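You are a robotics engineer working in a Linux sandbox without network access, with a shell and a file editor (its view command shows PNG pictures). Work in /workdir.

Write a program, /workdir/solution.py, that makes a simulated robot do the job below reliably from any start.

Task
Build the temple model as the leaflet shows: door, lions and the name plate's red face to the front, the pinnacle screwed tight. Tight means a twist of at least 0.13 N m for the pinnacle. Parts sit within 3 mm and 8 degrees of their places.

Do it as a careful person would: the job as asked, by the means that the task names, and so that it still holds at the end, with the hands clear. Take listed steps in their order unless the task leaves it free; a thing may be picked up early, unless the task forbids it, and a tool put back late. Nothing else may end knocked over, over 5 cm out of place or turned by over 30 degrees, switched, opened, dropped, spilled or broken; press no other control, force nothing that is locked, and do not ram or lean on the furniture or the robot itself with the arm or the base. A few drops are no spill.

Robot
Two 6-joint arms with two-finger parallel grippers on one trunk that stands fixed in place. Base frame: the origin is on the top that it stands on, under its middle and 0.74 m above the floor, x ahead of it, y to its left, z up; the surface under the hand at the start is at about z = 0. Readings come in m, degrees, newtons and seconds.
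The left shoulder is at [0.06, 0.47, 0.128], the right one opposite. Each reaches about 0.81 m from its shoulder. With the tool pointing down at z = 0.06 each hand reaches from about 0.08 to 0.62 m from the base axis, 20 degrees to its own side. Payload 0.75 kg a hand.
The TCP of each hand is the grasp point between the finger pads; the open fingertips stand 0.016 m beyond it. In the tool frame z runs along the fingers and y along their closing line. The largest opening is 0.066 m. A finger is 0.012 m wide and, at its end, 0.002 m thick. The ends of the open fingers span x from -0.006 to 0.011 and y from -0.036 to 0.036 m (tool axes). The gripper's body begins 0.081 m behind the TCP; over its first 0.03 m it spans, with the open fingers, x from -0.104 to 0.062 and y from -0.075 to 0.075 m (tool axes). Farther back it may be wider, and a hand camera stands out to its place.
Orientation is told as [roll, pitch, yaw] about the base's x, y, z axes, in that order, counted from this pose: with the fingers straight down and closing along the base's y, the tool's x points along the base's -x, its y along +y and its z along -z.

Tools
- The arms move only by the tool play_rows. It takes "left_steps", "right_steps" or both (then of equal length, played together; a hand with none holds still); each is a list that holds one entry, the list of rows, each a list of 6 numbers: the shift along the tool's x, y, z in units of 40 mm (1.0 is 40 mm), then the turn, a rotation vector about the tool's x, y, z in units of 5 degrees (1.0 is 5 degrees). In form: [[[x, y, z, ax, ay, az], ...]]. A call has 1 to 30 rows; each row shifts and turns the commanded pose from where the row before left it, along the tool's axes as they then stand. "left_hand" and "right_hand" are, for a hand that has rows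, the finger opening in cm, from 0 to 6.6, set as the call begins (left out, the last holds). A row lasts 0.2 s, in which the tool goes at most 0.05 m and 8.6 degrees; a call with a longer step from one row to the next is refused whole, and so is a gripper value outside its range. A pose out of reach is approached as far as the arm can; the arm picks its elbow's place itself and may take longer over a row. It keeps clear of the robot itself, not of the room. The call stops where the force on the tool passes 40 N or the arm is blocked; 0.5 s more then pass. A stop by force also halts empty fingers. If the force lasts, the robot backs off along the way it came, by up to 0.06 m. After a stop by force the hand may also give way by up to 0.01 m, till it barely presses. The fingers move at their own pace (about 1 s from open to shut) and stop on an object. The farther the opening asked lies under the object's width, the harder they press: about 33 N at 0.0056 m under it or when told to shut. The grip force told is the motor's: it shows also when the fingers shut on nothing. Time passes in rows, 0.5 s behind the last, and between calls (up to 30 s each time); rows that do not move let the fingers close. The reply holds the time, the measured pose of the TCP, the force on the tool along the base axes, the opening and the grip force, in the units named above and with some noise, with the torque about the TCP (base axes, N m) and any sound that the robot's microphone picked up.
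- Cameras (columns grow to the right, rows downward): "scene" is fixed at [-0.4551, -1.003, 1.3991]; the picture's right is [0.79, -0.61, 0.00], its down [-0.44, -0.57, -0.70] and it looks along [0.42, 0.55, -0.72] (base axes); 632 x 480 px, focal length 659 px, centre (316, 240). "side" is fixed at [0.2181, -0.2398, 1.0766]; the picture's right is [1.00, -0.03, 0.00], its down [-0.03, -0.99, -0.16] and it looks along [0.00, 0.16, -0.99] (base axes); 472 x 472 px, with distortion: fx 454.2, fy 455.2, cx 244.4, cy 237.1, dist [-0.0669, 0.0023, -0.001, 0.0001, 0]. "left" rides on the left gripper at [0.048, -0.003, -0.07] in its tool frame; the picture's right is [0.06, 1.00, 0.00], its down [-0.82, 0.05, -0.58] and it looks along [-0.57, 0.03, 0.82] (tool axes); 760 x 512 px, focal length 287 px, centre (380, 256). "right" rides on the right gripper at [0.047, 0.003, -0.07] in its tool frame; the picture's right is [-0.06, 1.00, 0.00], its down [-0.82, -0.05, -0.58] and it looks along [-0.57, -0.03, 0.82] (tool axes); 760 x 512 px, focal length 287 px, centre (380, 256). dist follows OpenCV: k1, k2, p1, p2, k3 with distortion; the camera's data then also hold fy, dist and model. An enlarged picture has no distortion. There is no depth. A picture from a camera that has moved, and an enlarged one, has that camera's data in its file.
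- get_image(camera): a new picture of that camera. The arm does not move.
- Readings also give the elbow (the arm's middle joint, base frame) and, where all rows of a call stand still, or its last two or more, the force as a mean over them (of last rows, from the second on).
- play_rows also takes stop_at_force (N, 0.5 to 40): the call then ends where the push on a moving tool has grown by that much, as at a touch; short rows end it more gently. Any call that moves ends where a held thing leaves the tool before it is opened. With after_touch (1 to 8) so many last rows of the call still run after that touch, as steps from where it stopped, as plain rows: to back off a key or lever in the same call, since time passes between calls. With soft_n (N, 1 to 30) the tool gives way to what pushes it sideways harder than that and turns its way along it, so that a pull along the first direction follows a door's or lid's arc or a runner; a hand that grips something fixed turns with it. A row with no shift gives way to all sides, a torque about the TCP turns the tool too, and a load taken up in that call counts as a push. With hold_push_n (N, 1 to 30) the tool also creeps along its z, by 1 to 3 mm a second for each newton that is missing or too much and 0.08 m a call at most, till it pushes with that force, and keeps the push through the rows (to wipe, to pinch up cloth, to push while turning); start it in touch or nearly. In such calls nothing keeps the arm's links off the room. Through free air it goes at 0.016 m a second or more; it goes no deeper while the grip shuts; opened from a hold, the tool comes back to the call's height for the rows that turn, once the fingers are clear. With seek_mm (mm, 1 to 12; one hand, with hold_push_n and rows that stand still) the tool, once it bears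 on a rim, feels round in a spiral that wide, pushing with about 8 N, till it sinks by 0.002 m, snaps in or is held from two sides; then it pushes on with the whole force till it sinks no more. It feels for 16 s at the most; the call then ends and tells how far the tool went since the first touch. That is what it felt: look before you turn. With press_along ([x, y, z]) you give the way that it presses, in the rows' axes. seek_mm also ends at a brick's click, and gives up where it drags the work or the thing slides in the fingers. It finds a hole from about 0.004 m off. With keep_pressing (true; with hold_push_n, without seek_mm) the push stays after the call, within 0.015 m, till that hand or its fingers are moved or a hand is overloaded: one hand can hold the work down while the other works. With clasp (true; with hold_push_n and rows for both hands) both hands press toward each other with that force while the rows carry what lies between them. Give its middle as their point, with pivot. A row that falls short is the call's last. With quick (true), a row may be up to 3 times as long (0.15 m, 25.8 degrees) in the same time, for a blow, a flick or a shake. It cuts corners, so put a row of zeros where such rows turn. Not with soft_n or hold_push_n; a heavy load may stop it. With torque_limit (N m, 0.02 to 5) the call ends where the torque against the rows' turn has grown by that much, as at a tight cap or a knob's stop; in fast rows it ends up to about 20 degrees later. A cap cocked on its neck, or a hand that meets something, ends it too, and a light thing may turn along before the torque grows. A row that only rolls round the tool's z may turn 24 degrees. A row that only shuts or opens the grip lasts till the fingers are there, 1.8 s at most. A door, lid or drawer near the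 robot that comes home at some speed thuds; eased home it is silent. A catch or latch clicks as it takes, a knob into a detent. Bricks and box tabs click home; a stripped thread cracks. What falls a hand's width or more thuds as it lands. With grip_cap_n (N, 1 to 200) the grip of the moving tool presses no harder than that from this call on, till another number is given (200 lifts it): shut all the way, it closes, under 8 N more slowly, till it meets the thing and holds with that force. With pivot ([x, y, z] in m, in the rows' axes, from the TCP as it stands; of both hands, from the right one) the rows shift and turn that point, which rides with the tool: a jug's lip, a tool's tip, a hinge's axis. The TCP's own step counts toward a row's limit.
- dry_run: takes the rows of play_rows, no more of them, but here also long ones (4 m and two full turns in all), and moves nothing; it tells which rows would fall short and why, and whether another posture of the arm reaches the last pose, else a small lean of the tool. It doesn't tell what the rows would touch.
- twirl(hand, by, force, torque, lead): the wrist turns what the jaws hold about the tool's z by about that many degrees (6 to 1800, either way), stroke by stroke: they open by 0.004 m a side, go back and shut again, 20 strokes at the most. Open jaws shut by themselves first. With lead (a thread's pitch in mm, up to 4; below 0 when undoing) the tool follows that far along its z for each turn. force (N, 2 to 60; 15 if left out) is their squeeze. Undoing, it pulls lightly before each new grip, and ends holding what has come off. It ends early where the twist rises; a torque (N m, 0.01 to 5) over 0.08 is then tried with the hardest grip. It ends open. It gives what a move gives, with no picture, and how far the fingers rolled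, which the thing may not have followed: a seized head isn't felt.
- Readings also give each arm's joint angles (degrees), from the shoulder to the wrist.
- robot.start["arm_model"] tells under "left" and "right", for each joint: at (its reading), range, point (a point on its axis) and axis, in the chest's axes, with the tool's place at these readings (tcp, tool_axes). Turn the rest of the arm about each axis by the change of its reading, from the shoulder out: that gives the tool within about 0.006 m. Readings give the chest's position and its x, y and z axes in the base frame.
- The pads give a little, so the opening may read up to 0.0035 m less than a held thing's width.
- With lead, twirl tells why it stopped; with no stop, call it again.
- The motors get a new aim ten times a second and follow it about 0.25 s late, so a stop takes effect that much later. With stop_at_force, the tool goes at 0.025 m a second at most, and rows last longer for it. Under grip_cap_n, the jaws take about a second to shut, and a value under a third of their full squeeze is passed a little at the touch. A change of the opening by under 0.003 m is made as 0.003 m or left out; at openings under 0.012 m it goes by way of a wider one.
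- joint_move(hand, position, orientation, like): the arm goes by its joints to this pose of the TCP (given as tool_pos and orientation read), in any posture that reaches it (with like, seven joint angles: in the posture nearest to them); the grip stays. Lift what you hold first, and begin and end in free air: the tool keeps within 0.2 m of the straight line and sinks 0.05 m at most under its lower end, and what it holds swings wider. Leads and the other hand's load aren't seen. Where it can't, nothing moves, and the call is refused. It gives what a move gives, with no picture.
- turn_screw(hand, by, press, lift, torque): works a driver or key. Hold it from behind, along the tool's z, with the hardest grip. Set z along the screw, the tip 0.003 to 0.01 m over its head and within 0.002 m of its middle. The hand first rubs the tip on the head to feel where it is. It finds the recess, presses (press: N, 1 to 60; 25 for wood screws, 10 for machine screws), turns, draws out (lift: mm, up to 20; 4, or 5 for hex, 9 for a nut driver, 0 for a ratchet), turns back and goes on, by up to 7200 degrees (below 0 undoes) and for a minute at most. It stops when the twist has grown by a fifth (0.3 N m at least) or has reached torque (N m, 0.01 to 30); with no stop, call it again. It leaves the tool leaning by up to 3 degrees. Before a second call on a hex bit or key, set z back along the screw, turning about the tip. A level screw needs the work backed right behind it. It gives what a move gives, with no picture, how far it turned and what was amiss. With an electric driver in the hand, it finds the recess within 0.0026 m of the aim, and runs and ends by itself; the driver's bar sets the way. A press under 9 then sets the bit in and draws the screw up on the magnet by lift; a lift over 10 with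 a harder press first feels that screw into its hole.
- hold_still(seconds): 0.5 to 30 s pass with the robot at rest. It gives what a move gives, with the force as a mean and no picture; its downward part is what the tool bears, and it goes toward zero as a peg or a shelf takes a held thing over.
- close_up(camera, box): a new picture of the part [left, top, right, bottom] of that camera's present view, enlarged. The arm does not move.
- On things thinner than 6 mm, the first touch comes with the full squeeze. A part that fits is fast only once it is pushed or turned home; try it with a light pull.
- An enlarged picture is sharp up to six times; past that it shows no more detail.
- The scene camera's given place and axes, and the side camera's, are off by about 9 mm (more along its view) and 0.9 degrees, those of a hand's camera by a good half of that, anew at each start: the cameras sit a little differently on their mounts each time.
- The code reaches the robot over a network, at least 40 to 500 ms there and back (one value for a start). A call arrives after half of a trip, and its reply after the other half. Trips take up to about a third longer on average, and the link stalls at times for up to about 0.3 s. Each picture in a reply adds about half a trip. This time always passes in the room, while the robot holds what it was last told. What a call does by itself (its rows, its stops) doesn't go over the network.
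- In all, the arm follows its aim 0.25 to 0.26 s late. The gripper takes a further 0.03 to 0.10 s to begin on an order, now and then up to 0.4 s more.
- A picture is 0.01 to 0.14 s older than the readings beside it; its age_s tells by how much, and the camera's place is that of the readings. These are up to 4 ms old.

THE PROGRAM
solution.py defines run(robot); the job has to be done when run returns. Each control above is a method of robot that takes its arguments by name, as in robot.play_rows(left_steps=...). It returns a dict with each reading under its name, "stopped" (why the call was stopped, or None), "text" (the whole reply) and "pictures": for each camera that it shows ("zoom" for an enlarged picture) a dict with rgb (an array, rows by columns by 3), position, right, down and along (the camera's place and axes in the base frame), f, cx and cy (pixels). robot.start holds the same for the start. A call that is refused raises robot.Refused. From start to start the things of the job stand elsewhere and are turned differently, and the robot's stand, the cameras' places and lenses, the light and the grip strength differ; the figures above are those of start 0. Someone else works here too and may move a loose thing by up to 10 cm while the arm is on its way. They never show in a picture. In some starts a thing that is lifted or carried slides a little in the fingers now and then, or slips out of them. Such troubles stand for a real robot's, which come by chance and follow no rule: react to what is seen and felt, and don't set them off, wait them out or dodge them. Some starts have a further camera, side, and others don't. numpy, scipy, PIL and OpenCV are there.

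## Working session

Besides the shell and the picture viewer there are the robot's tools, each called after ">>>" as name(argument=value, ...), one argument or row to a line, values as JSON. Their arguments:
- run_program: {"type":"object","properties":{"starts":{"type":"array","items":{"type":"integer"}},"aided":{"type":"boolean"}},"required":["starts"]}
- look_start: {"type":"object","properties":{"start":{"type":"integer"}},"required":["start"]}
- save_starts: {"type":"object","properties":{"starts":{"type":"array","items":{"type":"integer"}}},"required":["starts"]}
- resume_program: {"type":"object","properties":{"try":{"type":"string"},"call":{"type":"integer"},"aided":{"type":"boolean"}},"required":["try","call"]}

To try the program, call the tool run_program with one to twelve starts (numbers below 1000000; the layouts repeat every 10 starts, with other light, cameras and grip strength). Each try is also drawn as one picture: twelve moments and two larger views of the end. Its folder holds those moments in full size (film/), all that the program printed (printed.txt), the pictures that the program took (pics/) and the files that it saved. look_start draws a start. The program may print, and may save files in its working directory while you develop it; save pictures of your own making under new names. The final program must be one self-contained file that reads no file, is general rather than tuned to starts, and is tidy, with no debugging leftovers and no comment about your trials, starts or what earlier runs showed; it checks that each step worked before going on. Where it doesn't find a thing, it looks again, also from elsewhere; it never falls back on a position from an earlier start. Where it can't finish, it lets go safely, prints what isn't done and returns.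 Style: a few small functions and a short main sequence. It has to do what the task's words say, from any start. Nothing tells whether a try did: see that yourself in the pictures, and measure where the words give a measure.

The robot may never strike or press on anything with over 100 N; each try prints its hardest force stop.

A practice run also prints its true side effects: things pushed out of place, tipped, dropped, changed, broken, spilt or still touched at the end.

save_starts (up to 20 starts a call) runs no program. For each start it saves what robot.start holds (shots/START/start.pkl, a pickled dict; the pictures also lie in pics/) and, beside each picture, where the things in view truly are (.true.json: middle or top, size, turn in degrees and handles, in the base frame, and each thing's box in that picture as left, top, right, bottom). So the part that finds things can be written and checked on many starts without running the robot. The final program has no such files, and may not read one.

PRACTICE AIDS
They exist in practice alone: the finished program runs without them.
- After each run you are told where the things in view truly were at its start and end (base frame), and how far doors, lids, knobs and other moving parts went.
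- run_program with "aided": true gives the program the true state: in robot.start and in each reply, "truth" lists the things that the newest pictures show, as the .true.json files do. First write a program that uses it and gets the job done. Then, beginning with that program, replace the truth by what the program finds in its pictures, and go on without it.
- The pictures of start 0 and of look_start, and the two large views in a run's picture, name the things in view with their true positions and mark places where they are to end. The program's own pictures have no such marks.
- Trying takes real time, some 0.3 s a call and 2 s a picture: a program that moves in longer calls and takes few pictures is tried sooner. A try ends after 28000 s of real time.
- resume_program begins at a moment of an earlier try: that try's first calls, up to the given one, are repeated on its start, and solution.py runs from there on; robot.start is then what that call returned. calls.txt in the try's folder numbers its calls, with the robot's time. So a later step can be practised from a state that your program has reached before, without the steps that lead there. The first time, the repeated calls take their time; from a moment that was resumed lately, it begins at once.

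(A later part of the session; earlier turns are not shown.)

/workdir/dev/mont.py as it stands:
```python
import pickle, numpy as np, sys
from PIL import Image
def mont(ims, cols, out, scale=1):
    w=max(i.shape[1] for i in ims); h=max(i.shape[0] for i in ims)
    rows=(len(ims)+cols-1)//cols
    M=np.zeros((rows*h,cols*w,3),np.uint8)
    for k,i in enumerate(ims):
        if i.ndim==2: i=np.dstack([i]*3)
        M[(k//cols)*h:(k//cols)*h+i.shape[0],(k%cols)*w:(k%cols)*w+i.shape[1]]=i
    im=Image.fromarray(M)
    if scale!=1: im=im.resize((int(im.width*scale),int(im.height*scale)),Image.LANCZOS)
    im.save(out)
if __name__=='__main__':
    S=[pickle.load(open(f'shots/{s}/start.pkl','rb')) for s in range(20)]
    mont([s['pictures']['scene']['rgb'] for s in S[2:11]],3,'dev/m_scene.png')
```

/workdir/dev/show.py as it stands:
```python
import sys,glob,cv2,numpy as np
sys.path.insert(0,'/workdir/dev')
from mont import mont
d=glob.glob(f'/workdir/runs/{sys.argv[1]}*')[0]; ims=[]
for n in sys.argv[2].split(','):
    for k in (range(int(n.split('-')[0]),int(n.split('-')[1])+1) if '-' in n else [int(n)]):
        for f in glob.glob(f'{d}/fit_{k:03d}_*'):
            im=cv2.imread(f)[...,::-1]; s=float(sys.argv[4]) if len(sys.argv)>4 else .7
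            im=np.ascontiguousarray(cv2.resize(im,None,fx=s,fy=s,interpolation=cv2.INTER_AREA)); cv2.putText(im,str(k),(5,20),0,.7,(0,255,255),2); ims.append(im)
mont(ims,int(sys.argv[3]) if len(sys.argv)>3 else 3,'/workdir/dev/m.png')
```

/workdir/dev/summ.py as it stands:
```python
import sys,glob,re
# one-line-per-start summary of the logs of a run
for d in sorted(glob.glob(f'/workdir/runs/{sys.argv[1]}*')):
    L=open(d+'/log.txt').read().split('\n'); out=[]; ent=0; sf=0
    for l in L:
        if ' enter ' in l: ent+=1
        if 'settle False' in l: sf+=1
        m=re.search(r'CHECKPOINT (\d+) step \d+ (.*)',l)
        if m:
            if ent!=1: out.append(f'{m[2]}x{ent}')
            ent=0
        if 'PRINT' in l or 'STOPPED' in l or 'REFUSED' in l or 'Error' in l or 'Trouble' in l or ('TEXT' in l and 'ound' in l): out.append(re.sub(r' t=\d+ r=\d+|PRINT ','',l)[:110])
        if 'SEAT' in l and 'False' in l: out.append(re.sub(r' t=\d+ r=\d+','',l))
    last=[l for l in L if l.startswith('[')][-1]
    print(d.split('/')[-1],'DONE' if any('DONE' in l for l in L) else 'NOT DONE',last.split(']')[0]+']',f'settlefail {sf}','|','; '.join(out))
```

>>> run_program(
  starts=[31,32,33,35,37,39],
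  aided=true,
)

```text
start 31: the program ran to its end; ended at 1102 s after 652 calls; force stops 0; side effects: none; picture: runs/019_start31/film.png
truly, at the start (base frame, m): stair middle [0.326, 0.087, 0.025], turned -86.0 degrees; guardian lion middle [0.151, 0.063, 0.025], turned -149.0 degrees; guardian lion middle [0.256, 0.079, 0.025], turned -114.0 degrees; little stupa middle [0.479, 0.178, 0.025], turned -60.0 degrees; little stupa middle [0.491, 0.004, 0.025], turned -11.0 degrees; name plate middle [0.396, 0.136, 0.02], turned -107.0 degrees; ground storey middle [0.144, -0.125, 0.041], turned -5.0 degrees; large roof middle [0.254, -0.353, 0.015], turned 176.0 degrees; middle storey middle [0.403, 0.26, 0.03], turned 112.0 degrees; middle roof middle [0.391, -0.355, 0.013], turned -88.0 degrees; top storey middle [0.413, 0.048, 0.032], turned -62.0 degrees; small roof middle [0.553, -0.526, 0.013], turned 123.0 degrees; lotus ring middle [0.354, -0.47, 0.004], turned 103.0 degrees; pinnacle middle [0.303, -0.506, 0.009], turned 116.0 degrees; leaflet middle [0.619, -0.23, 0.133], turned -90.0 degrees; temple base middle [0.328, -0.15, 0.033], turned -90.0 degrees
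truly, at the end (base frame, m): stair middle [0.298, -0.15, 0.037], turned -90.0 degrees; guardian lion middle [0.263, -0.189, 0.037], turned -90.0 degrees; guardian lion middle [0.264, -0.11, 0.037], turned -90.0 degrees; little stupa middle [0.265, -0.232, 0.037], turned 0.0 degrees; little stupa middle [0.264, -0.067, 0.037], turned -90.0 degrees; name plate middle [0.228, -0.149, 0.024], turned -90.0 degrees; ground storey middle [0.365, -0.15, 0.095], turned -93.0 degrees; large roof middle [0.365, -0.149, 0.111], turned 87.0 degrees; middle storey middle [0.365, -0.15, 0.155], turned 84.0 degrees; middle roof middle [0.365, -0.149, 0.16], turned -97.0 degrees; top storey middle [0.365, -0.15, 0.205], turned -94.0 degrees; small roof middle [0.365, -0.15, 0.207], turned 90.0 degrees; lotus ring middle [0.364, -0.15, 0.224], turned 107.0 degrees; pinnacle middle [0.365, -0.15, 0.248], turned -78.0 degrees; timber offcut middle [0.66, 0.43, 0.018], turned -55.0 degrees

start 32: the program ran to its end; ended at 1083 s after 628 calls; force stops 0; side effects: none; picture: runs/019_start32/film.png
truly, at the start (base frame, m): stair middle [0.368, 0.041, 0.025], turned -83.0 degrees; guardian lion middle [0.171, 0.042, 0.025], turned -90.0 degrees; guardian lion middle [0.256, 0.142, 0.025], turned -122.0 degrees; little stupa middle [0.453, 0.117, 0.025], turned 179.0 degrees; little stupa middle [0.614, 0.089, 0.025], turned 4.0 degrees; name plate middle [0.519, 0.08, 0.02], turned -66.0 degrees; ground storey middle [0.061, -0.1, 0.041], turned -81.0 degrees; large roof middle [0.272, -0.354, 0.015], turned -88.0 degrees; middle storey middle [0.343, 0.196, 0.03], turned -107.0 degrees; middle roof middle [0.442, -0.325, 0.013], turned -91.0 degrees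; top storey middle [0.061, 0.097, 0.032], turned -26.0 degrees; small roof middle [0.441, -0.46, 0.013], turned -45.0 degrees; lotus ring middle [0.088, -0.212, 0.004], turned 40.0 degrees; pinnacle middle [0.332, -0.512, 0.008], turned 55.0 degrees; temple base middle [0.328, -0.15, 0.033], turned -90.0 degrees; timber offcut middle [0.66, 0.43, 0.018], turned -55.0 degrees
truly, at the end (base frame, m): stair middle [0.299, -0.149, 0.037], turned -90.0 degrees; guardian lion middle [0.264, -0.11, 0.037], turned -90.0 degrees; guardian lion middle [0.264, -0.188, 0.037], turned -90.0 degrees; little stupa middle [0.265, -0.067, 0.037], turned 90.0 degrees; little stupa middle [0.265, -0.233, 0.037], turned 90.0 degrees; name plate middle [0.228, -0.151, 0.024], turned -90.0 degrees; ground storey middle [0.365, -0.15, 0.095], turned -93.0 degrees; large roof middle [0.366, -0.15, 0.111], turned -93.0 degrees; middle storey middle [0.365, -0.15, 0.155], turned 176.0 degrees; middle roof middle [0.365, -0.15, 0.16], turned -95.0 degrees; top storey middle [0.365, -0.15, 0.205], turned -90.0 degrees; small roof middle [0.366, -0.151, 0.207], turned -90.0 degrees; lotus ring middle [0.365, -0.15, 0.224], turned 23.0 degrees; pinnacle middle [0.365, -0.15, 0.248], turned -118.0 degrees

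start 33: the program ran to its end; ended at 1335 s after 674 calls; force stops 4, the hardest at 46 N; side effects: none; picture: runs/019_start33/film.png
truly, at the start (base frame, m): stair middle [0.126, -0.061, 0.025], turned -69.0 degrees; guardian lion middle [0.142, 0.003, 0.025], turned 26.0 degrees; guardian lion middle [0.221, 0.185, 0.025], turned 166.0 degrees; little stupa middle [0.534, 0.113, 0.025], turned -129.0 degrees; little stupa middle [0.504, 0.243, 0.025], turned -139.0 degrees; name plate middle [0.596, -0.007, 0.02], turned -77.0 degrees; ground storey middle [0.337, 0.035, 0.041], turned -95.0 degrees; large roof middle [0.28, -0.368, 0.015], turned -88.0 degrees; middle storey middle [0.237, 0.099, 0.03], turned -99.0 degrees; middle roof middle [0.442, -0.349, 0.013], turned -150.0 degrees; top storey middle [0.404, 0.085, 0.032], turned 112.0 degrees; small roof middle [0.462, -0.542, 0.013], turned -161.0 degrees; lotus ring middle [0.198, -0.461, 0.004], turned 92.0 degrees; pinnacle middle [0.126, -0.342, 0.02], turned -92.0 degrees; temple base middle [0.329, -0.15, 0.033], turned -90.0 degrees; slotted block middle [0.596, -0.007, 0.007], turned -77.0 degrees
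truly, at the end (base frame, m): stair middle [0.3, -0.15, 0.037], turned -90.0 degrees; guardian lion middle [0.265, -0.111, 0.037], turned -90.0 degrees; guardian lion middle [0.265, -0.189, 0.037], turned -90.0 degrees; little stupa middle [0.264, -0.068, 0.037], turned -180.0 degrees; little stupa middle [0.264, -0.233, 0.037], turned -90.0 degrees; name plate middle [0.23, -0.151, 0.024], turned -90.0 degrees; ground storey middle [0.365, -0.15, 0.095], turned -90.0 degrees; large roof middle [0.365, -0.151, 0.111], turned -90.0 degrees; middle storey middle [0.365, -0.151, 0.155], turned 90.0 degrees; middle roof middle [0.443, -0.272, 0.027], turned -173.0 degrees; top storey middle [0.404, 0.085, 0.032], turned 112.0 degrees; small roof middle [0.462, -0.542, 0.013], turned -161.0 degrees; lotus ring middle [0.198, -0.461, 0.004], turned 92.0 degrees; pinnacle middle [0.126, -0.342, 0.02], turned -92.0 degrees; temple base middle [0.329, -0.15, 0.033], turned -90.0 degrees; leaflet middle [0.641, -0.284, 0.133], turned -92.0 degrees
the lion won't go into its place
the middle storey slipped out of the fingers
the middle roof slipped out of the fingers
the middle roof is not where it was
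the middle roof is not where it was
the middle roof is not where it was
the middle roof is not where it was
the middle roof is not where it was
the middle roof is not where it was
the middle roof is not where it was

start 35: the program ran to its end; ended at 898 s after 460 calls; force stops 0; side effects: none; picture: runs/019_start35/film.png
truly, at the start (base frame, m): stair middle [0.139, -0.007, 0.025], turned -93.0 degrees; guardian lion middle [0.138, 0.105, 0.025], turned -85.0 degrees; guardian lion middle [0.331, 0.23, 0.025], turned 57.0 degrees; little stupa middle [0.153, -0.093, 0.025], turned 138.0 degrees; little stupa middle [0.253, 0.152, 0.025], turned 111.0 degrees; name plate middle [0.483, 0.122, 0.02], turned -72.0 degrees; ground storey middle [0.472, 0.238, 0.041], turned 139.0 degrees; large roof middle [0.28, -0.251, 0.015], turned -92.0 degrees; middle storey middle [0.408, 0.142, 0.03], turned 29.0 degrees; middle roof middle [0.425, -0.26, 0.013], turned -75.0 degrees; top storey middle [0.255, 0.247, 0.032], turned -140.0 degrees; small roof middle [0.143, -0.242, 0.013], turned -80.0 degrees; lotus ring middle [0.446, -0.441, 0.004], turned 106.0 degrees; pinnacle middle [0.146, -0.372, 0.02], turned -93.0 degrees; temple base middle [0.329, -0.05, 0.033], turned -90.0 degrees; slotted block middle [0.483, 0.122, 0.007], turned -72.0 degrees
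truly, at the end (base frame, m): stair middle [0.299, -0.05, 0.037], turned -90.0 degrees; guardian lion middle [0.264, -0.012, 0.037], turned -89.0 degrees; guardian lion middle [0.265, -0.09, 0.037], turned -90.0 degrees; little stupa middle [0.264, -0.133, 0.037], turned -180.0 degrees; little stupa middle [0.264, 0.032, 0.037], turned 180.0 degrees; name plate middle [0.228, -0.05, 0.024], turned -90.0 degrees; ground storey middle [0.366, -0.051, 0.095], turned -90.0 degrees; large roof middle [0.366, -0.051, 0.111], turned -180.0 degrees; middle storey middle [0.366, -0.051, 0.155], turned -90.0 degrees; middle roof middle [0.366, -0.051, 0.16], turned 90.0 degrees; top storey middle [0.365, -0.052, 0.205], turned -90.0 degrees; small roof middle [0.366, -0.052, 0.207], turned 0.0 degrees; lotus ring middle [0.365, -0.052, 0.224], turned -52.0 degrees; pinnacle middle [0.146, -0.372, 0.02], turned -93.0 degrees; temple base middle [0.329, -0.05, 0.033], turned -90.0 degrees; leaflet middle [0.627, -0.171, 0.133], turned -95.0 degrees
the pinnacle can't be taken where it is
the pinnacle can't be taken where it is
the pinnacle can't be taken where it is
the pinnacle can't be taken where it is
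the pinnacle can't be taken where it is
the pinnacle can't be taken where it is
the pinnacle can't be taken where it is
the pinnacle can't be taken where it is

start 37: the program ran to its end; ended at 1387 s after 749 calls; force stops 0; side effects: none; picture: runs/019_start37/film.png
truly, at the start (base frame, m): stair middle [0.257, 0.095, 0.025], turned -92.0 degrees; guardian lion middle [0.135, 0.075, 0.025], turned -103.0 degrees; guardian lion middle [0.347, 0.123, 0.025], turned -27.0 degrees; little stupa middle [0.416, 0.134, 0.025], turned 113.0 degrees; little stupa middle [0.298, 0.165, 0.025], turned 174.0 degrees; name plate middle [0.524, 0.177, 0.02], turned -94.0 degrees; ground storey middle [0.65, 0.172, 0.041], turned -15.0 degrees; large roof middle [0.05, -0.191, 0.015], turned 20.0 degrees; middle storey middle [0.06, 0.143, 0.03], turned -18.0 degrees; middle roof middle [0.271, -0.263, 0.013], turned 54.0 degrees; top storey middle [0.424, 0.257, 0.032], turned -108.0 degrees; small roof middle [0.404, -0.433, 0.013], turned 29.0 degrees; lotus ring middle [0.221, -0.431, 0.004], turned 125.0 degrees; pinnacle middle [0.274, -0.417, 0.02], turned -102.0 degrees; temple base middle [0.328, -0.05, 0.033], turned -90.0 degrees; slotted block middle [0.524, 0.177, 0.007], turned -94.0 degrees
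truly, at the end (base frame, m): stair middle [0.297, -0.049, 0.037], turned -90.0 degrees; guardian lion middle [0.264, -0.011, 0.037], turned -90.0 degrees; guardian lion middle [0.264, -0.089, 0.037], turned -90.0 degrees; little stupa middle [0.264, -0.134, 0.037], turned 0.0 degrees; little stupa middle [0.264, 0.032, 0.037], turned 0.0 degrees; name plate middle [0.228, -0.049, 0.024], turned -90.0 degrees; ground storey middle [0.365, -0.05, 0.095], turned -93.0 degrees; large roof middle [0.365, -0.05, 0.111], turned -93.0 degrees; middle storey middle [0.365, -0.05, 0.155], turned 179.0 degrees; middle roof middle [0.365, -0.051, 0.16], turned 178.0 degrees; top storey middle [0.365, -0.05, 0.205], turned 93.0 degrees; small roof middle [0.365, -0.05, 0.207], turned -1.0 degrees; lotus ring middle [0.365, -0.049, 0.224], turned -38.0 degrees; pinnacle middle [0.365, -0.05, 0.248], turned -137.0 degrees; hand bell middle [0.66, -0.62, 0.068], turned -125.0 degrees; timber offcut middle [0.66, 0.53, 0.018], turned -55.0 degrees
no free way for the right arm
the small roof slipped out of the fingers

start 39: the program ran to its end; ended at 442 s after 231 calls; force stops 0; side effects: none; picture: runs/019_start39/film.png
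truly, at the start (base frame, m): stair middle [0.279, 0.114, 0.025], turned -77.0 degrees; guardian lion middle [0.278, 0.171, 0.025], turned -51.0 degrees; guardian lion middle [0.164, 0.234, 0.025], turned -110.0 degrees; little stupa middle [0.396, 0.166, 0.025], turned -45.0 degrees; little stupa middle [0.49, 0.079, 0.025], turned -26.0 degrees; name plate middle [0.505, 0.168, 0.02], turned -100.0 degrees; ground storey middle [0.404, 0.236, 0.041], turned 159.0 degrees; large roof middle [0.272, -0.257, 0.015], turned -96.0 degrees; middle storey middle [0.126, 0.039, 0.03], turned 100.0 degrees; middle roof middle [0.432, -0.282, 0.013], turned -126.0 degrees; top storey middle [0.144, 0.157, 0.032], turned -144.0 degrees; small roof middle [0.342, -0.422, 0.013], turned -31.0 degrees; lotus ring middle [0.125, -0.336, 0.004], turned -61.0 degrees; pinnacle middle [0.232, -0.382, 0.008], turned -152.0 degrees; temple base middle [0.328, -0.05, 0.033], turned -90.0 degrees; slotted block middle [0.505, 0.168, 0.007], turned -100.0 degrees
truly, at the end (base frame, m): stair middle [0.288, -0.038, 0.037], turned -178.0 degrees; guardian lion middle [0.278, 0.171, 0.025], turned -51.0 degrees; guardian lion middle [0.164, 0.234, 0.025], turned -110.0 degrees; little stupa middle [0.396, 0.166, 0.025], turned -45.0 degrees; little stupa middle [0.49, 0.079, 0.025], turned -26.0 degrees; name plate middle [0.505, 0.168, 0.02], turned -100.0 degrees; ground storey middle [0.404, 0.236, 0.041], turned 159.0 degrees; large roof middle [0.272, -0.257, 0.015], turned -96.0 degrees; middle storey middle [0.126, 0.039, 0.03], turned 100.0 degrees; middle roof middle [0.432, -0.282, 0.013], turned -126.0 degrees; top storey middle [0.144, 0.157, 0.032], turned -144.0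 degrees; small roof middle [0.342, -0.422, 0.013], turned -31.0 degrees; lotus ring middle [0.125, -0.336, 0.004], turned -61.0 degrees; pinnacle middle [0.232, -0.382, 0.008], turned -152.0 degrees; temple base middle [0.33, -0.052, 0.033], turned -90.0 degrees; timber offcut middle [0.66, 0.53, 0.018], turned -55.0 degrees
the stair is not where it was
the stair didn't stay where it was put
the stair can't be taken where it is
the stair can't be taken where it is
the stair can't be taken where it is
the stair can't be taken where it is
the stair can't be taken where it is
the stair can't be taken where it is
```

```bash
cd /workdir; python3 dev/summ.py 019
```

```text
019_start31 DONE [652 t=1102 r=1036] settlefail 1 | [224] SEAT name plate False [ 1.14 -0.24  4.14 -0.35 -1.63 -0.21]; name platex8
019_start32 DONE [628 t=1083 r=984] settlefail 3 | lionx2
019_start33 NOT DONE [674 t=1335 r=973] settlefail 8 | [179] STOPPED play_rows stopped in row 5 (right hand): the force on the tool passed its limit at 42 N (the rea; [212] STOPPED play_rows stopped in row 5 (right hand): the force on the tool passed its limit at 46 N (the rea; [231] STOPPED play_rows stopped in row 5 (right hand): the force on the tool passed its limit at 46 N (the rea; [247] the lion won't go into its place; [251] STOPPED play_rows stopped in row 6 (right hand): the force on the tool passed its limit at 40 N (the rea; lionx11; name platex3; [481] STOPPED play_rows stopped in row 6 (right hand): the held thing left the tool; the commanded pose is now; [481] the middle storey slipped out of the fingers; [542] STOPPED play_rows stopped in row 12 (right hand): the held thing left the tool; the commanded pose is no; [542] the middle roof slipped out of the fingers; [558] the middle roof is not where it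 was; [594] the middle roof is not where it was; [609] the middle roof is not where it was; [627] the middle roof is not where it was; [644] the middle roof is not where it was; [661] the middle roof is not where it was; [674] the middle roof is not where it was;     raise Trouble('the %s is not in its place' % kind.name); <run_path>.Trouble: the middle roof is not in its place
019_start35 NOT DONE [460 t=898 r=689] settlefail 5 | middle storeyx2; top storeyx9; [460] the pinnacle can't be taken where it is; [460] the pinnacle can't be taken where it is; [460] the pinnacle can't be taken where it is; [460] the pinnacle can't be taken where it is; [460] the pinnacle can't be taken where it is; [460] the pinnacle can't be taken where it is; [460] the pinnacle can't be taken where it is; [460] the pinnacle can't be taken where it is;     raise Trouble('the %s is not in its place' % kind.name); <run_path>.Trouble: the pinnacle is not in its place
019_start37 DONE [749 t=1387 r=1206] settlefail 10 | [296] no free way for the right arm; top storeyx3; [425] STOPPED play_rows stopped in row 1 (right hand): the held thing left the tool; the commanded pose is now; [425] the small roof slipped out of the fingers
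019_start39 NOT DONE [231 t=441 r=443] settlefail 1 | [80] the stair is not where it was; [125] the stair didn't stay where it was put; [231] the stair can't be taken where it is; [231] the stair can't be taken where it is; [231] the stair can't be taken where it is; [231] the stair can't be taken where it is; [231] the stair can't be taken where it is; [231] the stair can't be taken where it is;     raise Trouble('the %s is not in its place' % kind.name); <run_path>.Trouble: the stair is not in its place
```

```bash
cd /workdir; awk '/CHECKPOINT .* survey/,/^\[126 /' runs/019_start39/log.txt | cut -c1-140 | grep -v " go " | head -50; grep "find stair\|CAL" runs/019_start39/log.txt | head -4; echo; awk '/CHECKPOINT .* step 1 /,/^\[260 /' runs/019_start33/log.txt | cut -c1-190 | grep -v " go " | head -70
```

```text
[77 t=131 r=186] CHECKPOINT 77 survey
[77 t=131 r=188] PLAN stair [275. 115.   0.] ('left', 'lean', 10, array([296., -48.,  11.]), True)
[80 t=172 r=203]   fit 42 measure stair left m=0.02 s=1.27 [ 0.06 -0.12 -0.02  0.01 -0.03  0.02]
[80 t=172 r=204]   fit 43 measure stair left m=0.04 s=0.08 [-0.39 -0.12  0.14 -0.11  0.2   0.19]
[80 t=172 r=204]   measure stair None
[80 t=172 r=204] PRINT the stair is not where it was
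[97 t=205 r=227]  find stair 1.34 (array([214., 113.,   0.]), 16, 0)
[97 t=205 r=227] PLAN stair [214. 113.   0.] ('left', 'lean', 10, array([296., -48.,  11.]), True)
[100 t=219 r=234]   fit 44 measure stair left m=0.68 s=1.34 [ 0.03 -0.76 -0.54 -0.24  0.02  1.39]
[100 t=219 r=234]   measure stair [ 0.03 -0.76 -0.54 -0.24  0.02  1.39]
[103 t=224 r=236]   grip 0 -> 24.8 27.2
[104 t=224 r=237]   fit 45 look_at_load stair left m=0.55 [ 0.46 -0.33 -0.03  0.06  0.46 -0.21]
[107 t=230 r=241]   fit 46 look_at_load stair left m=0.55 [-0.15  0.12 -0.32  0.05  0.03  0.15]
[108 t=230 r=242]   fit 47 measure base left m=0.78 [-0.49  0.04  0.19 -0.04 -0.04  0.03]
[108 t=230 r=242]   measure base [-0.49  0.04  0.19 -0.04 -0.04  0.03]
[119 t=244 r=251]   settle False 10 [ 6.06  0.71 -0.93 -1.09  0.47  0.18]
[120 t=245 r=252]  enter [-20.43  -2.77 -10.88   1.81   0.24  -1.31] F [0.3, -13.1, 13.1]
[121 t=248 r=254]  down [-22.12  -7.9   13.11  -1.03   0.29  -1.79] [-11.8, 17.7, 21.4]
[123 t=250 r=255]   grip 35.8 -> 36.0 0.1
[125 t=252 r=257]   fit 48 measure stair left m=0.05 [ 0.56 -0.51 -0.12  0.18 -0.46  0.03]
[125 t=252 r=257]   fit 49 measure stair left m=0.07 s=0.36 [ 0.02  0.04 -0.05 -0.24 -0.1   0.52]
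[125 t=252 r=257]   measure stair None
[125 t=252 r=257] PRINT the stair didn't stay where it was put
[126 t=254 r=258]   grip 66 -> 65.9 0.1
[65 t=104 r=71] CAL left [ 0.1   0.19  0.05 -1.22  2.04 -2.48] [ 2.37  2.36  2.53 -0.21 -0.3  -0.02] [318.55 -53.44  -0.  ] -0.5414497755429577
[77 t=131 r=91] CAL right [-0.07 -0.24  0.06  1.41 -0.57  1.1 ] [-4.44  1.38 -3.83 -0.37  0.03  0.23] [327.22 -48.12  -0.  ] 0.40816002179251126
[77 t=131 r=132]  find stair 1.23 (array([275., 115.,   0.]), 12, 0)
[97 t=205 r=227]  find stair 1.34 (array([214., 113.,   0.]), 16, 0)

[117 t=256 r=255] CHECKPOINT 117 step 1 lion
[118 t=258 r=256]   grip 66 -> 66.0 0.2
[118 t=258 r=257] PLAN lion [217. 185.   0.] ('left', 'lean', 0, array([175.,  -5.,   0.]), False)
[121 t=268 r=262]   fit 57 measure lion left m=0.63 [-0.23  0.33 -0.91  0.11 -0.54 -2.14]
[121 t=268 r=262]   fit 58 measure lion left m=0.65 s=0.83 [ 0.65  0.41 -0.56  0.08 -0.07  2.14]
[121 t=268 r=262]   measure lion [-0.55  0.41 -0.56  0.09 -0.06 -3.86]
[125 t=277 r=266]   settle True 2 [-0.29 -0.2  -0.1   0.38 -0.34 -0.06]
[126 t=278 r=266]   grip 0 -> 21.4 20.9
[127 t=278 r=267]   fit 59 look_at_load lion left m=0.64 [ 0.3  -0.39  0.01 -0.06 -0.07  0.62]
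[130 t=288 r=273]   fit 60 look_at_load lion left m=0.63 [ 0.06  0.02 -0.06 -0.01 -0.07 -0.05]
[133 t=293 r=276]   grip 32.4 -> 32.2 0.0
[135 t=297 r=278]   grip 66 -> 66.0 0.1
[135 t=297 r=278] PLAN lion [175.  -5.   0.] ('right', 'lean', 0, array([ 259., -189.,   11.]), True)
[138 t=310 r=284]   fit 61 measure lion right m=0.69 [-0.31 -0.46 -0.12 -0.09  0.39 -0.16]
[138 t=310 r=284]   measure lion [-0.31 -0.46 -0.12 -0.09  0.39 -0.16]
[141 t=317 r=287]   grip 0 -> 21.4 21.3
[142 t=317 r=288]   fit 62 look_at_load lion right m=0.64 [ 0.95  0.54 -0.   -0.   -0.01  0.02]
[145 t=323 r=294]   fit 63 look_at_load lion right m=0.34 [-0.74  2.85  0.54  3.37  0.68 -0.47]
[146 t=323 r=295]   fit 64 measure base right m=0.67 [-0.2   0.04 -0.03  0.09  0.03  0.04]
[146 t=323 r=295]   measure base [-0.2   0.04 -0.03  0.09  0.03  0.04]
[157 t=341 r=308]   settle False 10 [ 0.44 -1.36 -1.38  1.28  1.46 -0.16]
[158 t=343 r=310]  enter [ 1.05  3.33  2.42 -0.85 -1.79  0.09] F [-2.7, -5.2, 38.6]
[160 t=345 r=312]   fit 65 look_at_load lion right m=0.54 [ 0.38  0.6  -0.28 -2.62  0.59 -0.32]
[171 t=362 r=326]   settle False 10 [-0.1   0.03  0.28 -0.34  1.15  0.03]
[172 t=364 r=328]  enter [ 1.24  2.5   2.14  0.97 -1.47  0.3 ] F [-4.9, -5.6, 38.2]
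[174 t=366 r=330]   fit 66 look_at_load lion right m=0.51 [ 0.02 -1.12 -0.07 -3.01 -0.22 -0.11]
[178 t=373 r=335]   settle True 3 [-0.18  0.07  0.74 -0.12  0.29 -0.15]
[179 t=375 r=337] STOPPED play_rows stopped in row 5 (right hand): the force on the tool passed its limit at 42 N (the readings are from after the stop); the commanded pose is now the measur
[179 t=375 r=337]  enter [ 1.36  2.34  2.5   0.74 -0.75  0.07] F [1.3, 1.0, 4.4]
[181 t=377 r=339]   fit 67 look_at_load lion right m=0.48 [ 0.03 -1.   -0.05 -2.89 -0.16 -0.12]
[192 t=394 r=353]   settle False 10 [-0.71  0.35  1.33  0.1  -1.3  -0.27]
[193 t=396 r=354]  enter [1.36 2.21 2.41 0.7  1.05 0.42] F [-11.2, -15.0, 32.0]
[195 t=398 r=357]   fit 68 look_at_load lion right m=0.49 [ 0.03 -0.82 -0.05 -2.17 -0.16 -0.14]
[197 t=402 r=361]   settle True 1 [-0.28  0.06 -0.83 -0.01 -0.22 -0.19]
[198 t=404 r=362]  enter [1.3  2.56 2.56 0.71 0.05 0.19] F [-3.8, -7.3, 30.3]
[200 t=406 r=365]   fit 69 look_at_load lion right m=0.47 [-0.06 -0.81  0.03 -2.05  0.05 -0.11]
[211 t=424 r=378]   settle False 10 [-0.1  -0.21  0.07  0.92 -0.57 -0.06]
[212 t=425 r=380] STOPPED play_rows stopped in row 5 (right hand): the force on the tool passed its limit at 46 N (the readings are from after the stop); the commanded pose is now the measur
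[212 t=425 r=380]  enter [ 1.55  2.42  2.86 -0.23  0.19  0.12] F [-2.6, -3.1, 0.5]
[214 t=427 r=383]   fit 70 look_at_load lion right m=0.49 [-0.05 -0.49 -0.   -1.13  0.11 -0.04]
[216 t=431 r=386]   settle True 1 [-0.22 -0.36 -0.95 -0.04  0.12  0.06]
[217 t=433 r=387]  enter [ 1.46  2.47  2.89  0.92 -0.2  -0.01] F [-4.1, -8.3, 34.5]
[219 t=435 r=390]   fit 71 look_at_load lion right m=0.50 [ 0.06 -0.79  0.03 -1.96  0.02  0.09]
[225 t=445 r=398]   settle True 5 [-0.17 -0.03 -0.49  0.17 -0.08 -0.07]
[226 t=447 r=400]  enter [ 1.02  2.32  3.33  0.71 -0.12  0.01] F [-11.5, -15.7, 32.1]
[228 t=449 r=402]   fit 72 look_at_load lion right m=0.50 [ 0.05 -0.69  0.04 -1.74 -0.05  0.06]
[230 t=453 r=405]   settle True 1 [-0.18  0.31  0.12 -0.16 -0.31 -0.04]
[231 t=455 r=407] STOPPED play_rows stopped in row 5 (right hand): the force on the tool passed its limit at 46 N (the readings are from after the stop); the commanded pose is now the measur
[231 t=455 r=407]  enter [0.95 2.32 3.44 1.34 0.13 0.3 ] F [-2.0, -2.1, 0.2]
[233 t=457 r=409]   fit 73 look_at_load lion right m=0.48 [ 0.09 -0.85  0.05 -1.98  0.08 -0.03]
[244 t=474 r=423]   settle False 10 [-0.08  0.21 -0.25 -1.09 -0.56 -0.18]
[245 t=476 r=424]  enter [1.01 2.13 3.62 2.06 0.24 0.1 ] F [-7.0, -11.4, 26.1]
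[247 t=478 r=427]   fit 74 look_at_load lion right m=0.51 [-0.7  -1.83  0.29 -3.83  0.72  0.56]
[250 t=484 r=432]   fit 75 look_at_load lion right m=0.47 [ 0.32 -0.29 -0.57 -0.46 -0.04 -0.14]
[251 t=487 r=434] STOPPED play_rows stopped in row 6 (right hand): the force on the tool passed its limit at 40 N (the readings are from after the stop); the commanded pose is now the measur
[253 t=489 r=435]   grip 31.5 -> 31.3 0.0
[254 t=492 r=437] PLAN lion [ 141. -150.    0.] ('right', 'lean', 0, array([ 259., -189.,   11.]), True)
[257 t=496 r=439]   fit 76 measure lion right m=0.67 [ 0.22 -0.29 -0.47 -0.06  0.36 -0.49]
[257 t=496 r=439]   measure lion [ 0.22 -0.29 -0.47 -0.06  0.36 -0.49]
[260 t=502 r=442]   settle True 2 [ 0.72  1.42  1.18 -0.45  0.16 -0.15]
```

```bash
cd /workdir/dev; python3 show.py 019_start33 62,63,64,65,70,74 3; cp m.png m2.png; python3 show.py 019_start39 45,46,47,48 2
```

```text
(no output)
```

View /workdir/dev/m2.png

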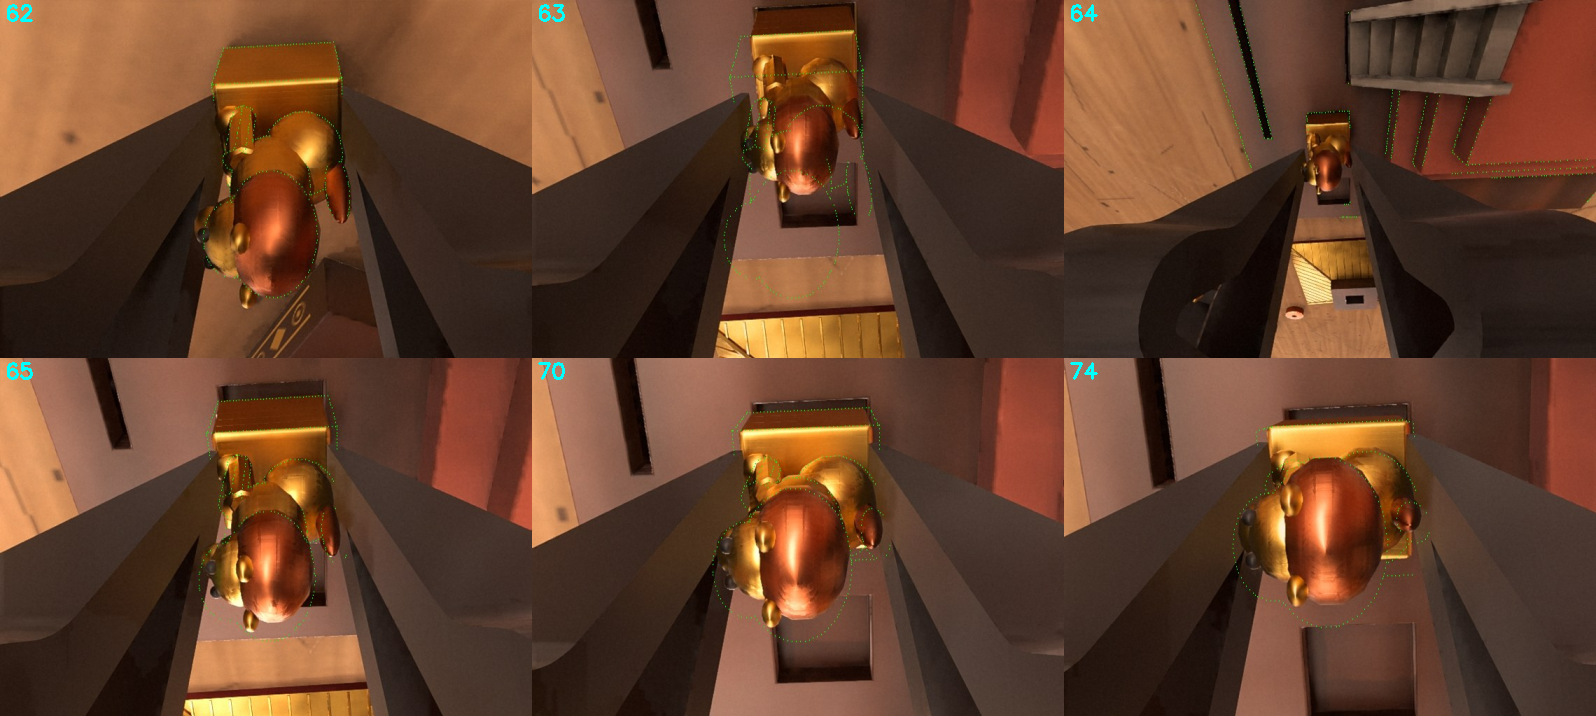

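View /workdir/dev/m.png

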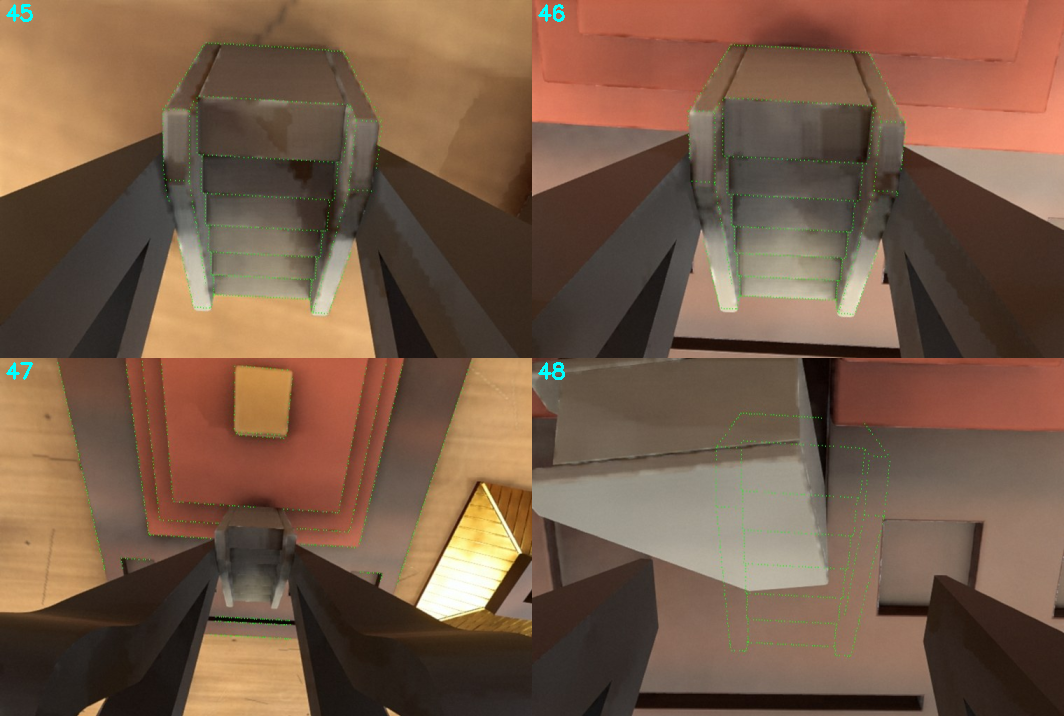

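```bash
cd /workdir; grep -B9 -A1 "held thing left" runs/019_start33/log.txt runs/019_start37/log.txt -h | cut -c1-150; grep -h "find middle\|find small" runs/019_start33/log.txt runs/019_start37/log.txt | cut -c1-120; grep -h "look_at_load" runs/019_start33/log.txt runs/019_start37/log.txt | awk '{print $1,$7,$8,$9,$10,$11,$12,$13,$14,$15,$16,$17}' | grep -v lion | cut -c1-100
```

```text
[469 t=886 r=695]   fit 118 measure large_roof right m=0.83 [-0.    0.24  0.05 -0.18 -0.   -0.05]
[469 t=886 r=695]   measure large_roof [-0.    0.24  0.05 -0.18 -0.   -0.05]
[470 t=893 r=698]   go right 1 [228.  88. 118.]
[471 t=893 r=698]   fit 119 measure middle_storey right m=0.72 [-0.69  0.09  0.79  0.13  0.01 -0.13]
[471 t=893 r=698]   measure middle_storey [-0.69  0.09  0.79  0.13  0.01 -0.13]
[474 t=900 r=701]   settle True 2 [-0.29 -0.34 -0.51  0.33 -0.16 -0.01]
[477 t=904 r=703]   settle True 2 [-0.03  0.34  0.66  0.01 -0.23  0.01]
[478 t=906 r=704]   grip 0 -> 13.0 21.0
[479 t=906 r=705]   fit 120 look_at_load middle_storey right m=0.78 [ 0.15 -0.12  0.02  0.41  0.13  0.  ]
[481 t=911 r=708] STOPPED play_rows stopped in row 6 (right hand): the held thing left the tool; the commanded pose is now the measured one
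[481 t=911 r=708] PRINT the middle storey slipped out of the fingers
--
[532 t=1012 r=768]   go right 1 [ 364. -151.  240.]
[533 t=1012 r=768]   fit 127 measure middle_storey right m=0.82 [-0.   -0.17  0.03 -0.06  0.23 -0.18]
[533 t=1012 r=768]   measure middle_storey [-0.   -0.17  0.03 -0.06  0.23 -0.18]
[534 t=1017 r=770]   go right 1 [ 440. -345.   87.]
[535 t=1017 r=771]   fit 128 measure middle_roof right m=0.84 [-0.24 -0.33  0.8   0.15  0.09  0.08]
[535 t=1017 r=771]   measure middle_roof [-0.24 -0.33  0.8   0.15  0.09  0.08]
[537 t=1022 r=773]   settle True 1 [ 0.56  0.06 -1.67 -0.35 -0.64  0.03]
[539 t=1025 r=775]   grip 0 -> 35.3 21.2
[540 t=1025 r=775]   fit 129 look_at_load middle_roof right m=0.66 [ 0.37 -0.04  0.29 -0.45  0.76 -0.05]
[542 t=1032 r=780] STOPPED play_rows stopped in row 12 (right hand): the held thing left the tool; the commanded pose is now the measured one
[542 t=1032 r=780] TEXT heard: thud
--
[413 t=779 r=595]   go left 1 [300. 540. 262.]
[414 t=784 r=597]   go right 2 [367. -57. 275.]
[415 t=784 r=598]   fit 105 measure top_storey right m=0.81 [ 0.63  0.09  0.17  0.42  0.1  -0.14]
[415 t=784 r=598]   measure top_storey [ 0.63  0.09  0.17  0.42  0.1  -0.14]
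[417 t=794 r=602]   go right 2 [ 402. -423.   83.]
[418 t=794 r=603]   fit 106 measure small_roof right m=0.72 [-0.16  0.47 -1.31  0.4   0.2   0.  ]
[418 t=794 r=603]   measure small_roof [-0.16  0.47 -1.31  0.4   0.2   0.  ]
[421 t=799 r=606]   grip 0 -> 22.700000000000003 33.1
[422 t=799 r=606]   fit 107 look_at_load small_roof right m=0.72 [ 0.43  0.88 -0.1   0.27  0.24  0.11]
[425 t=810 r=614] STOPPED play_rows stopped in row 1 (right hand): the held thing left the tool; the commanded pose is now the measured one
[425 t=810 r=614] TEXT heard: thud
[77 t=149 r=125]  find middle roof 1.26 (array([ 438., -348.,    0.]), 29, 0)
[77 t=149 r=130]  find small roof 1.34 (array([ 457., -540.,    0.]), 18, 0)
[77 t=149 r=142]  find middle storey 1.24 (array([233.,  99.,   0.]), 81, 0)
[502 t=947 r=730]  find middle storey 1.22 (array([248., 104.,   0.]), 73, 0)
[554 t=1056 r=796]  find middle roof 0.89 (array([ 441., -267.,    0.]), 6, 0)
[568 t=1092 r=820]  find middle roof 0.75 (array([ 445., -268.,    0.]), 87, 0)
[590 t=1130 r=845]  find middle roof 0.95 (array([ 441., -270.,    0.]), 3, 0)
[604 t=1168 r=869]  find middle roof 0.91 (array([ 439., -267.,    0.]), 6, 0)
[622 t=1209 r=894]  find middle roof 0.98 (array([ 439., -268.,    0.]), 6, 0)
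[640 t=1251 r=919]  find middle roof 0.81 (array([ 440., -268.,    0.]), 6, 0)
[657 t=1294 r=946]  find middle roof 0.95 (array([ 438., -268.,    0.]), 6, 0)
[670 t=1324 r=966]  find middle roof 0.85 (array([ 439., -266.,    0.]), 6, 0)
[78 t=143 r=123]  find middle roof 1.25 (array([ 275., -265.,    0.]), 52, 0)
[78 t=143 r=129]  find small roof 1.32 (array([ 407., -435.,    0.]), 29, 0)
[78 t=143 r=140]  find middle storey 1.28 (array([ 64., 140.,   0.]), 73, 0)
[440 t=836 r=631]  find small roof 1.33 (array([ 307., -229.,    0.]), 44, 0)
[85 stair right m=0.74 [-0.15 -0.37 -0.02 0.13 0.17 -0.12]  
[88 stair right m=0.74 [ 1.15 0.04 -1.69 0.03 -1.87 0.03] 
[291 stupa left m=0.64 [ 0.46 -0.54 0.05 0.21 0.19 0.17] 
[294 stupa left m=0.68 [ 0.02 0.64 -0.83 -0.42 0.16 0.11] 
[320 stupa left m=0.71 [-0.43 1.05 0.02 0.13 -0.02 -0.25]  
[323 stupa left m=0.67 [-0.17 0.05 0.4 0.13 -0.12 0.08]  
[335 stupa right m=0.67 [ 0.2 -0.86 0.02 0.32 0.04 -0.27] 
[338 stupa right m=0.72 [-0.04 -0.24 0.61 0.23 0.14 0. ] 
[358 name_plate left m=0.66 [ 0.53 -0.41 0.02 0.22 -0.19 0.38] 
[361 name_plate left m=0.58 [ 0.93 1.37 0.03 1.04 -0.41 -0.36] 
[374 name_plate right m=0.79 [-0.01 -0.3 -0.01 -0.69 -1.44 0.05]  
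[377 name_plate right m=0.86 [-0.13 0.33 -0.13 0.3 -0.26 -0.12]  
[392 name_plate right m=0.87 [ 0.35 0.05 -0.02 0.2 -0.4 0.05] 
[400 name_plate right m=0.84 [ 0.12 -0.2 -0.06 -0.21 -0.09 -0.04] 
[423 ground_storey right m=0.81 [-0.15 0.18 0.06 0.26 0.13 0.05]  
[426 ground_storey right m=0.71 [-0.02 0.03 0.06 -0.03 0.03 -0.02]  
[447 large_roof right m=0.74 [ 0. -0.69 -0.08 0.05 0.14 0.11] 
[450 large_roof right m=0.84 [ 0.04 -0.01 -0.13 -0.04 0.05 -0.02] 
[479 middle_storey right m=0.78 [ 0.15 -0.12 0.02 0.41 0.13 0. ]
[514 middle_storey right m=0.74 [-0.13 -0.21 -0.03 0.5 0.08 0.02]  
[518 middle_storey right m=0.73 [-0.07 -0.05 -0.17 0.1 0.13 0.18]  
[540 middle_roof right m=0.66 [ 0.37 -0.04 0.29 -0.45 0.76 -0.05] 
[84 stair left m=0.55 [-0.52 0.14 0. 0.07 0.24 0.03]  
[87 stair left m=0.56 [-0.04 0.07 -0.1 0.18 0.02 -0.03]  
[156 stupa left m=0.73 [-0.54 0.03 0.01 -0.16 0.11 0.22]  
[160 stupa left m=0.75 [ 0.03 -0.06 0.23 0.08 -0.05 -0.01] 
[184 stupa left m=0.61 [0.26 0.45 0.01 0.02 0.01 0.06]  
[187 stupa left m=0.68 [-0.04 0.08 0.05 -0.07 0.05 -0.01]  
[208 name_plate left m=0.84 [-0.36 0.29 0. 0.07 0.6 0.04]  
[211 name_plate left m=0.90 [-0.02 0.13 -0.22 0.41 0.23 -0.13]  
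[241 ground_storey left m=0.83 [-0.15 0.02 0.08 0.25 -0.42 -0.05]  
[245 ground_storey left m=0.88 [-0.39 -4.41 0.07 -4.42 0.29 -0.2 ] 
[273 large_roof right m=0.73 [-0.1 -0.38 0.07 0.09 -0.06 0.29]  
[276 large_roof right m=0.78 [ 0.1 -0.09 0.05 -0.25 0.07 0.08] 
[295 middle_storey right m=0.58 [ 0.09 0.09 -0. 0.11 -0.25 -0.02] 
[298 middle_storey right m=0.64 [ 0.1 -0.05 -0.17 -0.12 -0.19 0. ]
[311 middle_storey right m=0.68 [-0.01 0.2 -0.03 -0.16 0.07 -0.39]  
[314 middle_storey right m=0.71 [-0.02 0.01 -0.49 -0.07 -0. 0.14]  
[344 middle_roof right m=0.48 [ 0.1 0.13 0.02 -0.48 -0.12 -0.04] 
[348 middle_roof right m=0.78 [-0.21 0.03 0.93 -0.75 0.5 0.04]  
[368 top_storey left m=0.80 [ 0.13 0.39 0.06 0.39 -0.19 0. ]
[372 top_storey left m=0.82 [-0.11 0.22 0.68 0.04 0.24 -0.09]  
[387 top_storey left m=0.83 [-0.2 0.1 0.13 0.05 0.33 -0.17]  
[394 top_storey left m=0.82 [-0.05 0.14 0.19 0.19 0.11 -0.08]  
[422 small_roof right m=0.72 [ 0.43 0.88 -0.1 0.27 0.24 0.11] 
[451 small_roof right m=0.72 [-0.02 0.44 -0.04 0.09 0.01 0.08]  
[455 small_roof right m=0.74 [-0.02 2.28 -4.03 3.69 0.12 -0.09]  
[484 lotus_ring right m=0.58 [ 0.1 -0.77 -0. 0.02 -0.07 -0.05] 
[487 lotus_ring right m=0.72 [-0.09 -0.04 -0.08 -0.01 0. -0. ] 
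[510 pinnacle right m=0.75 [ 0.5 -0.11 -0.01 -0.1 -0.06 -0.03] 
[513 pinnacle right m=0.78 [-0.03 -0.05 -0.11 -0.3 0.19 0. ] 
```

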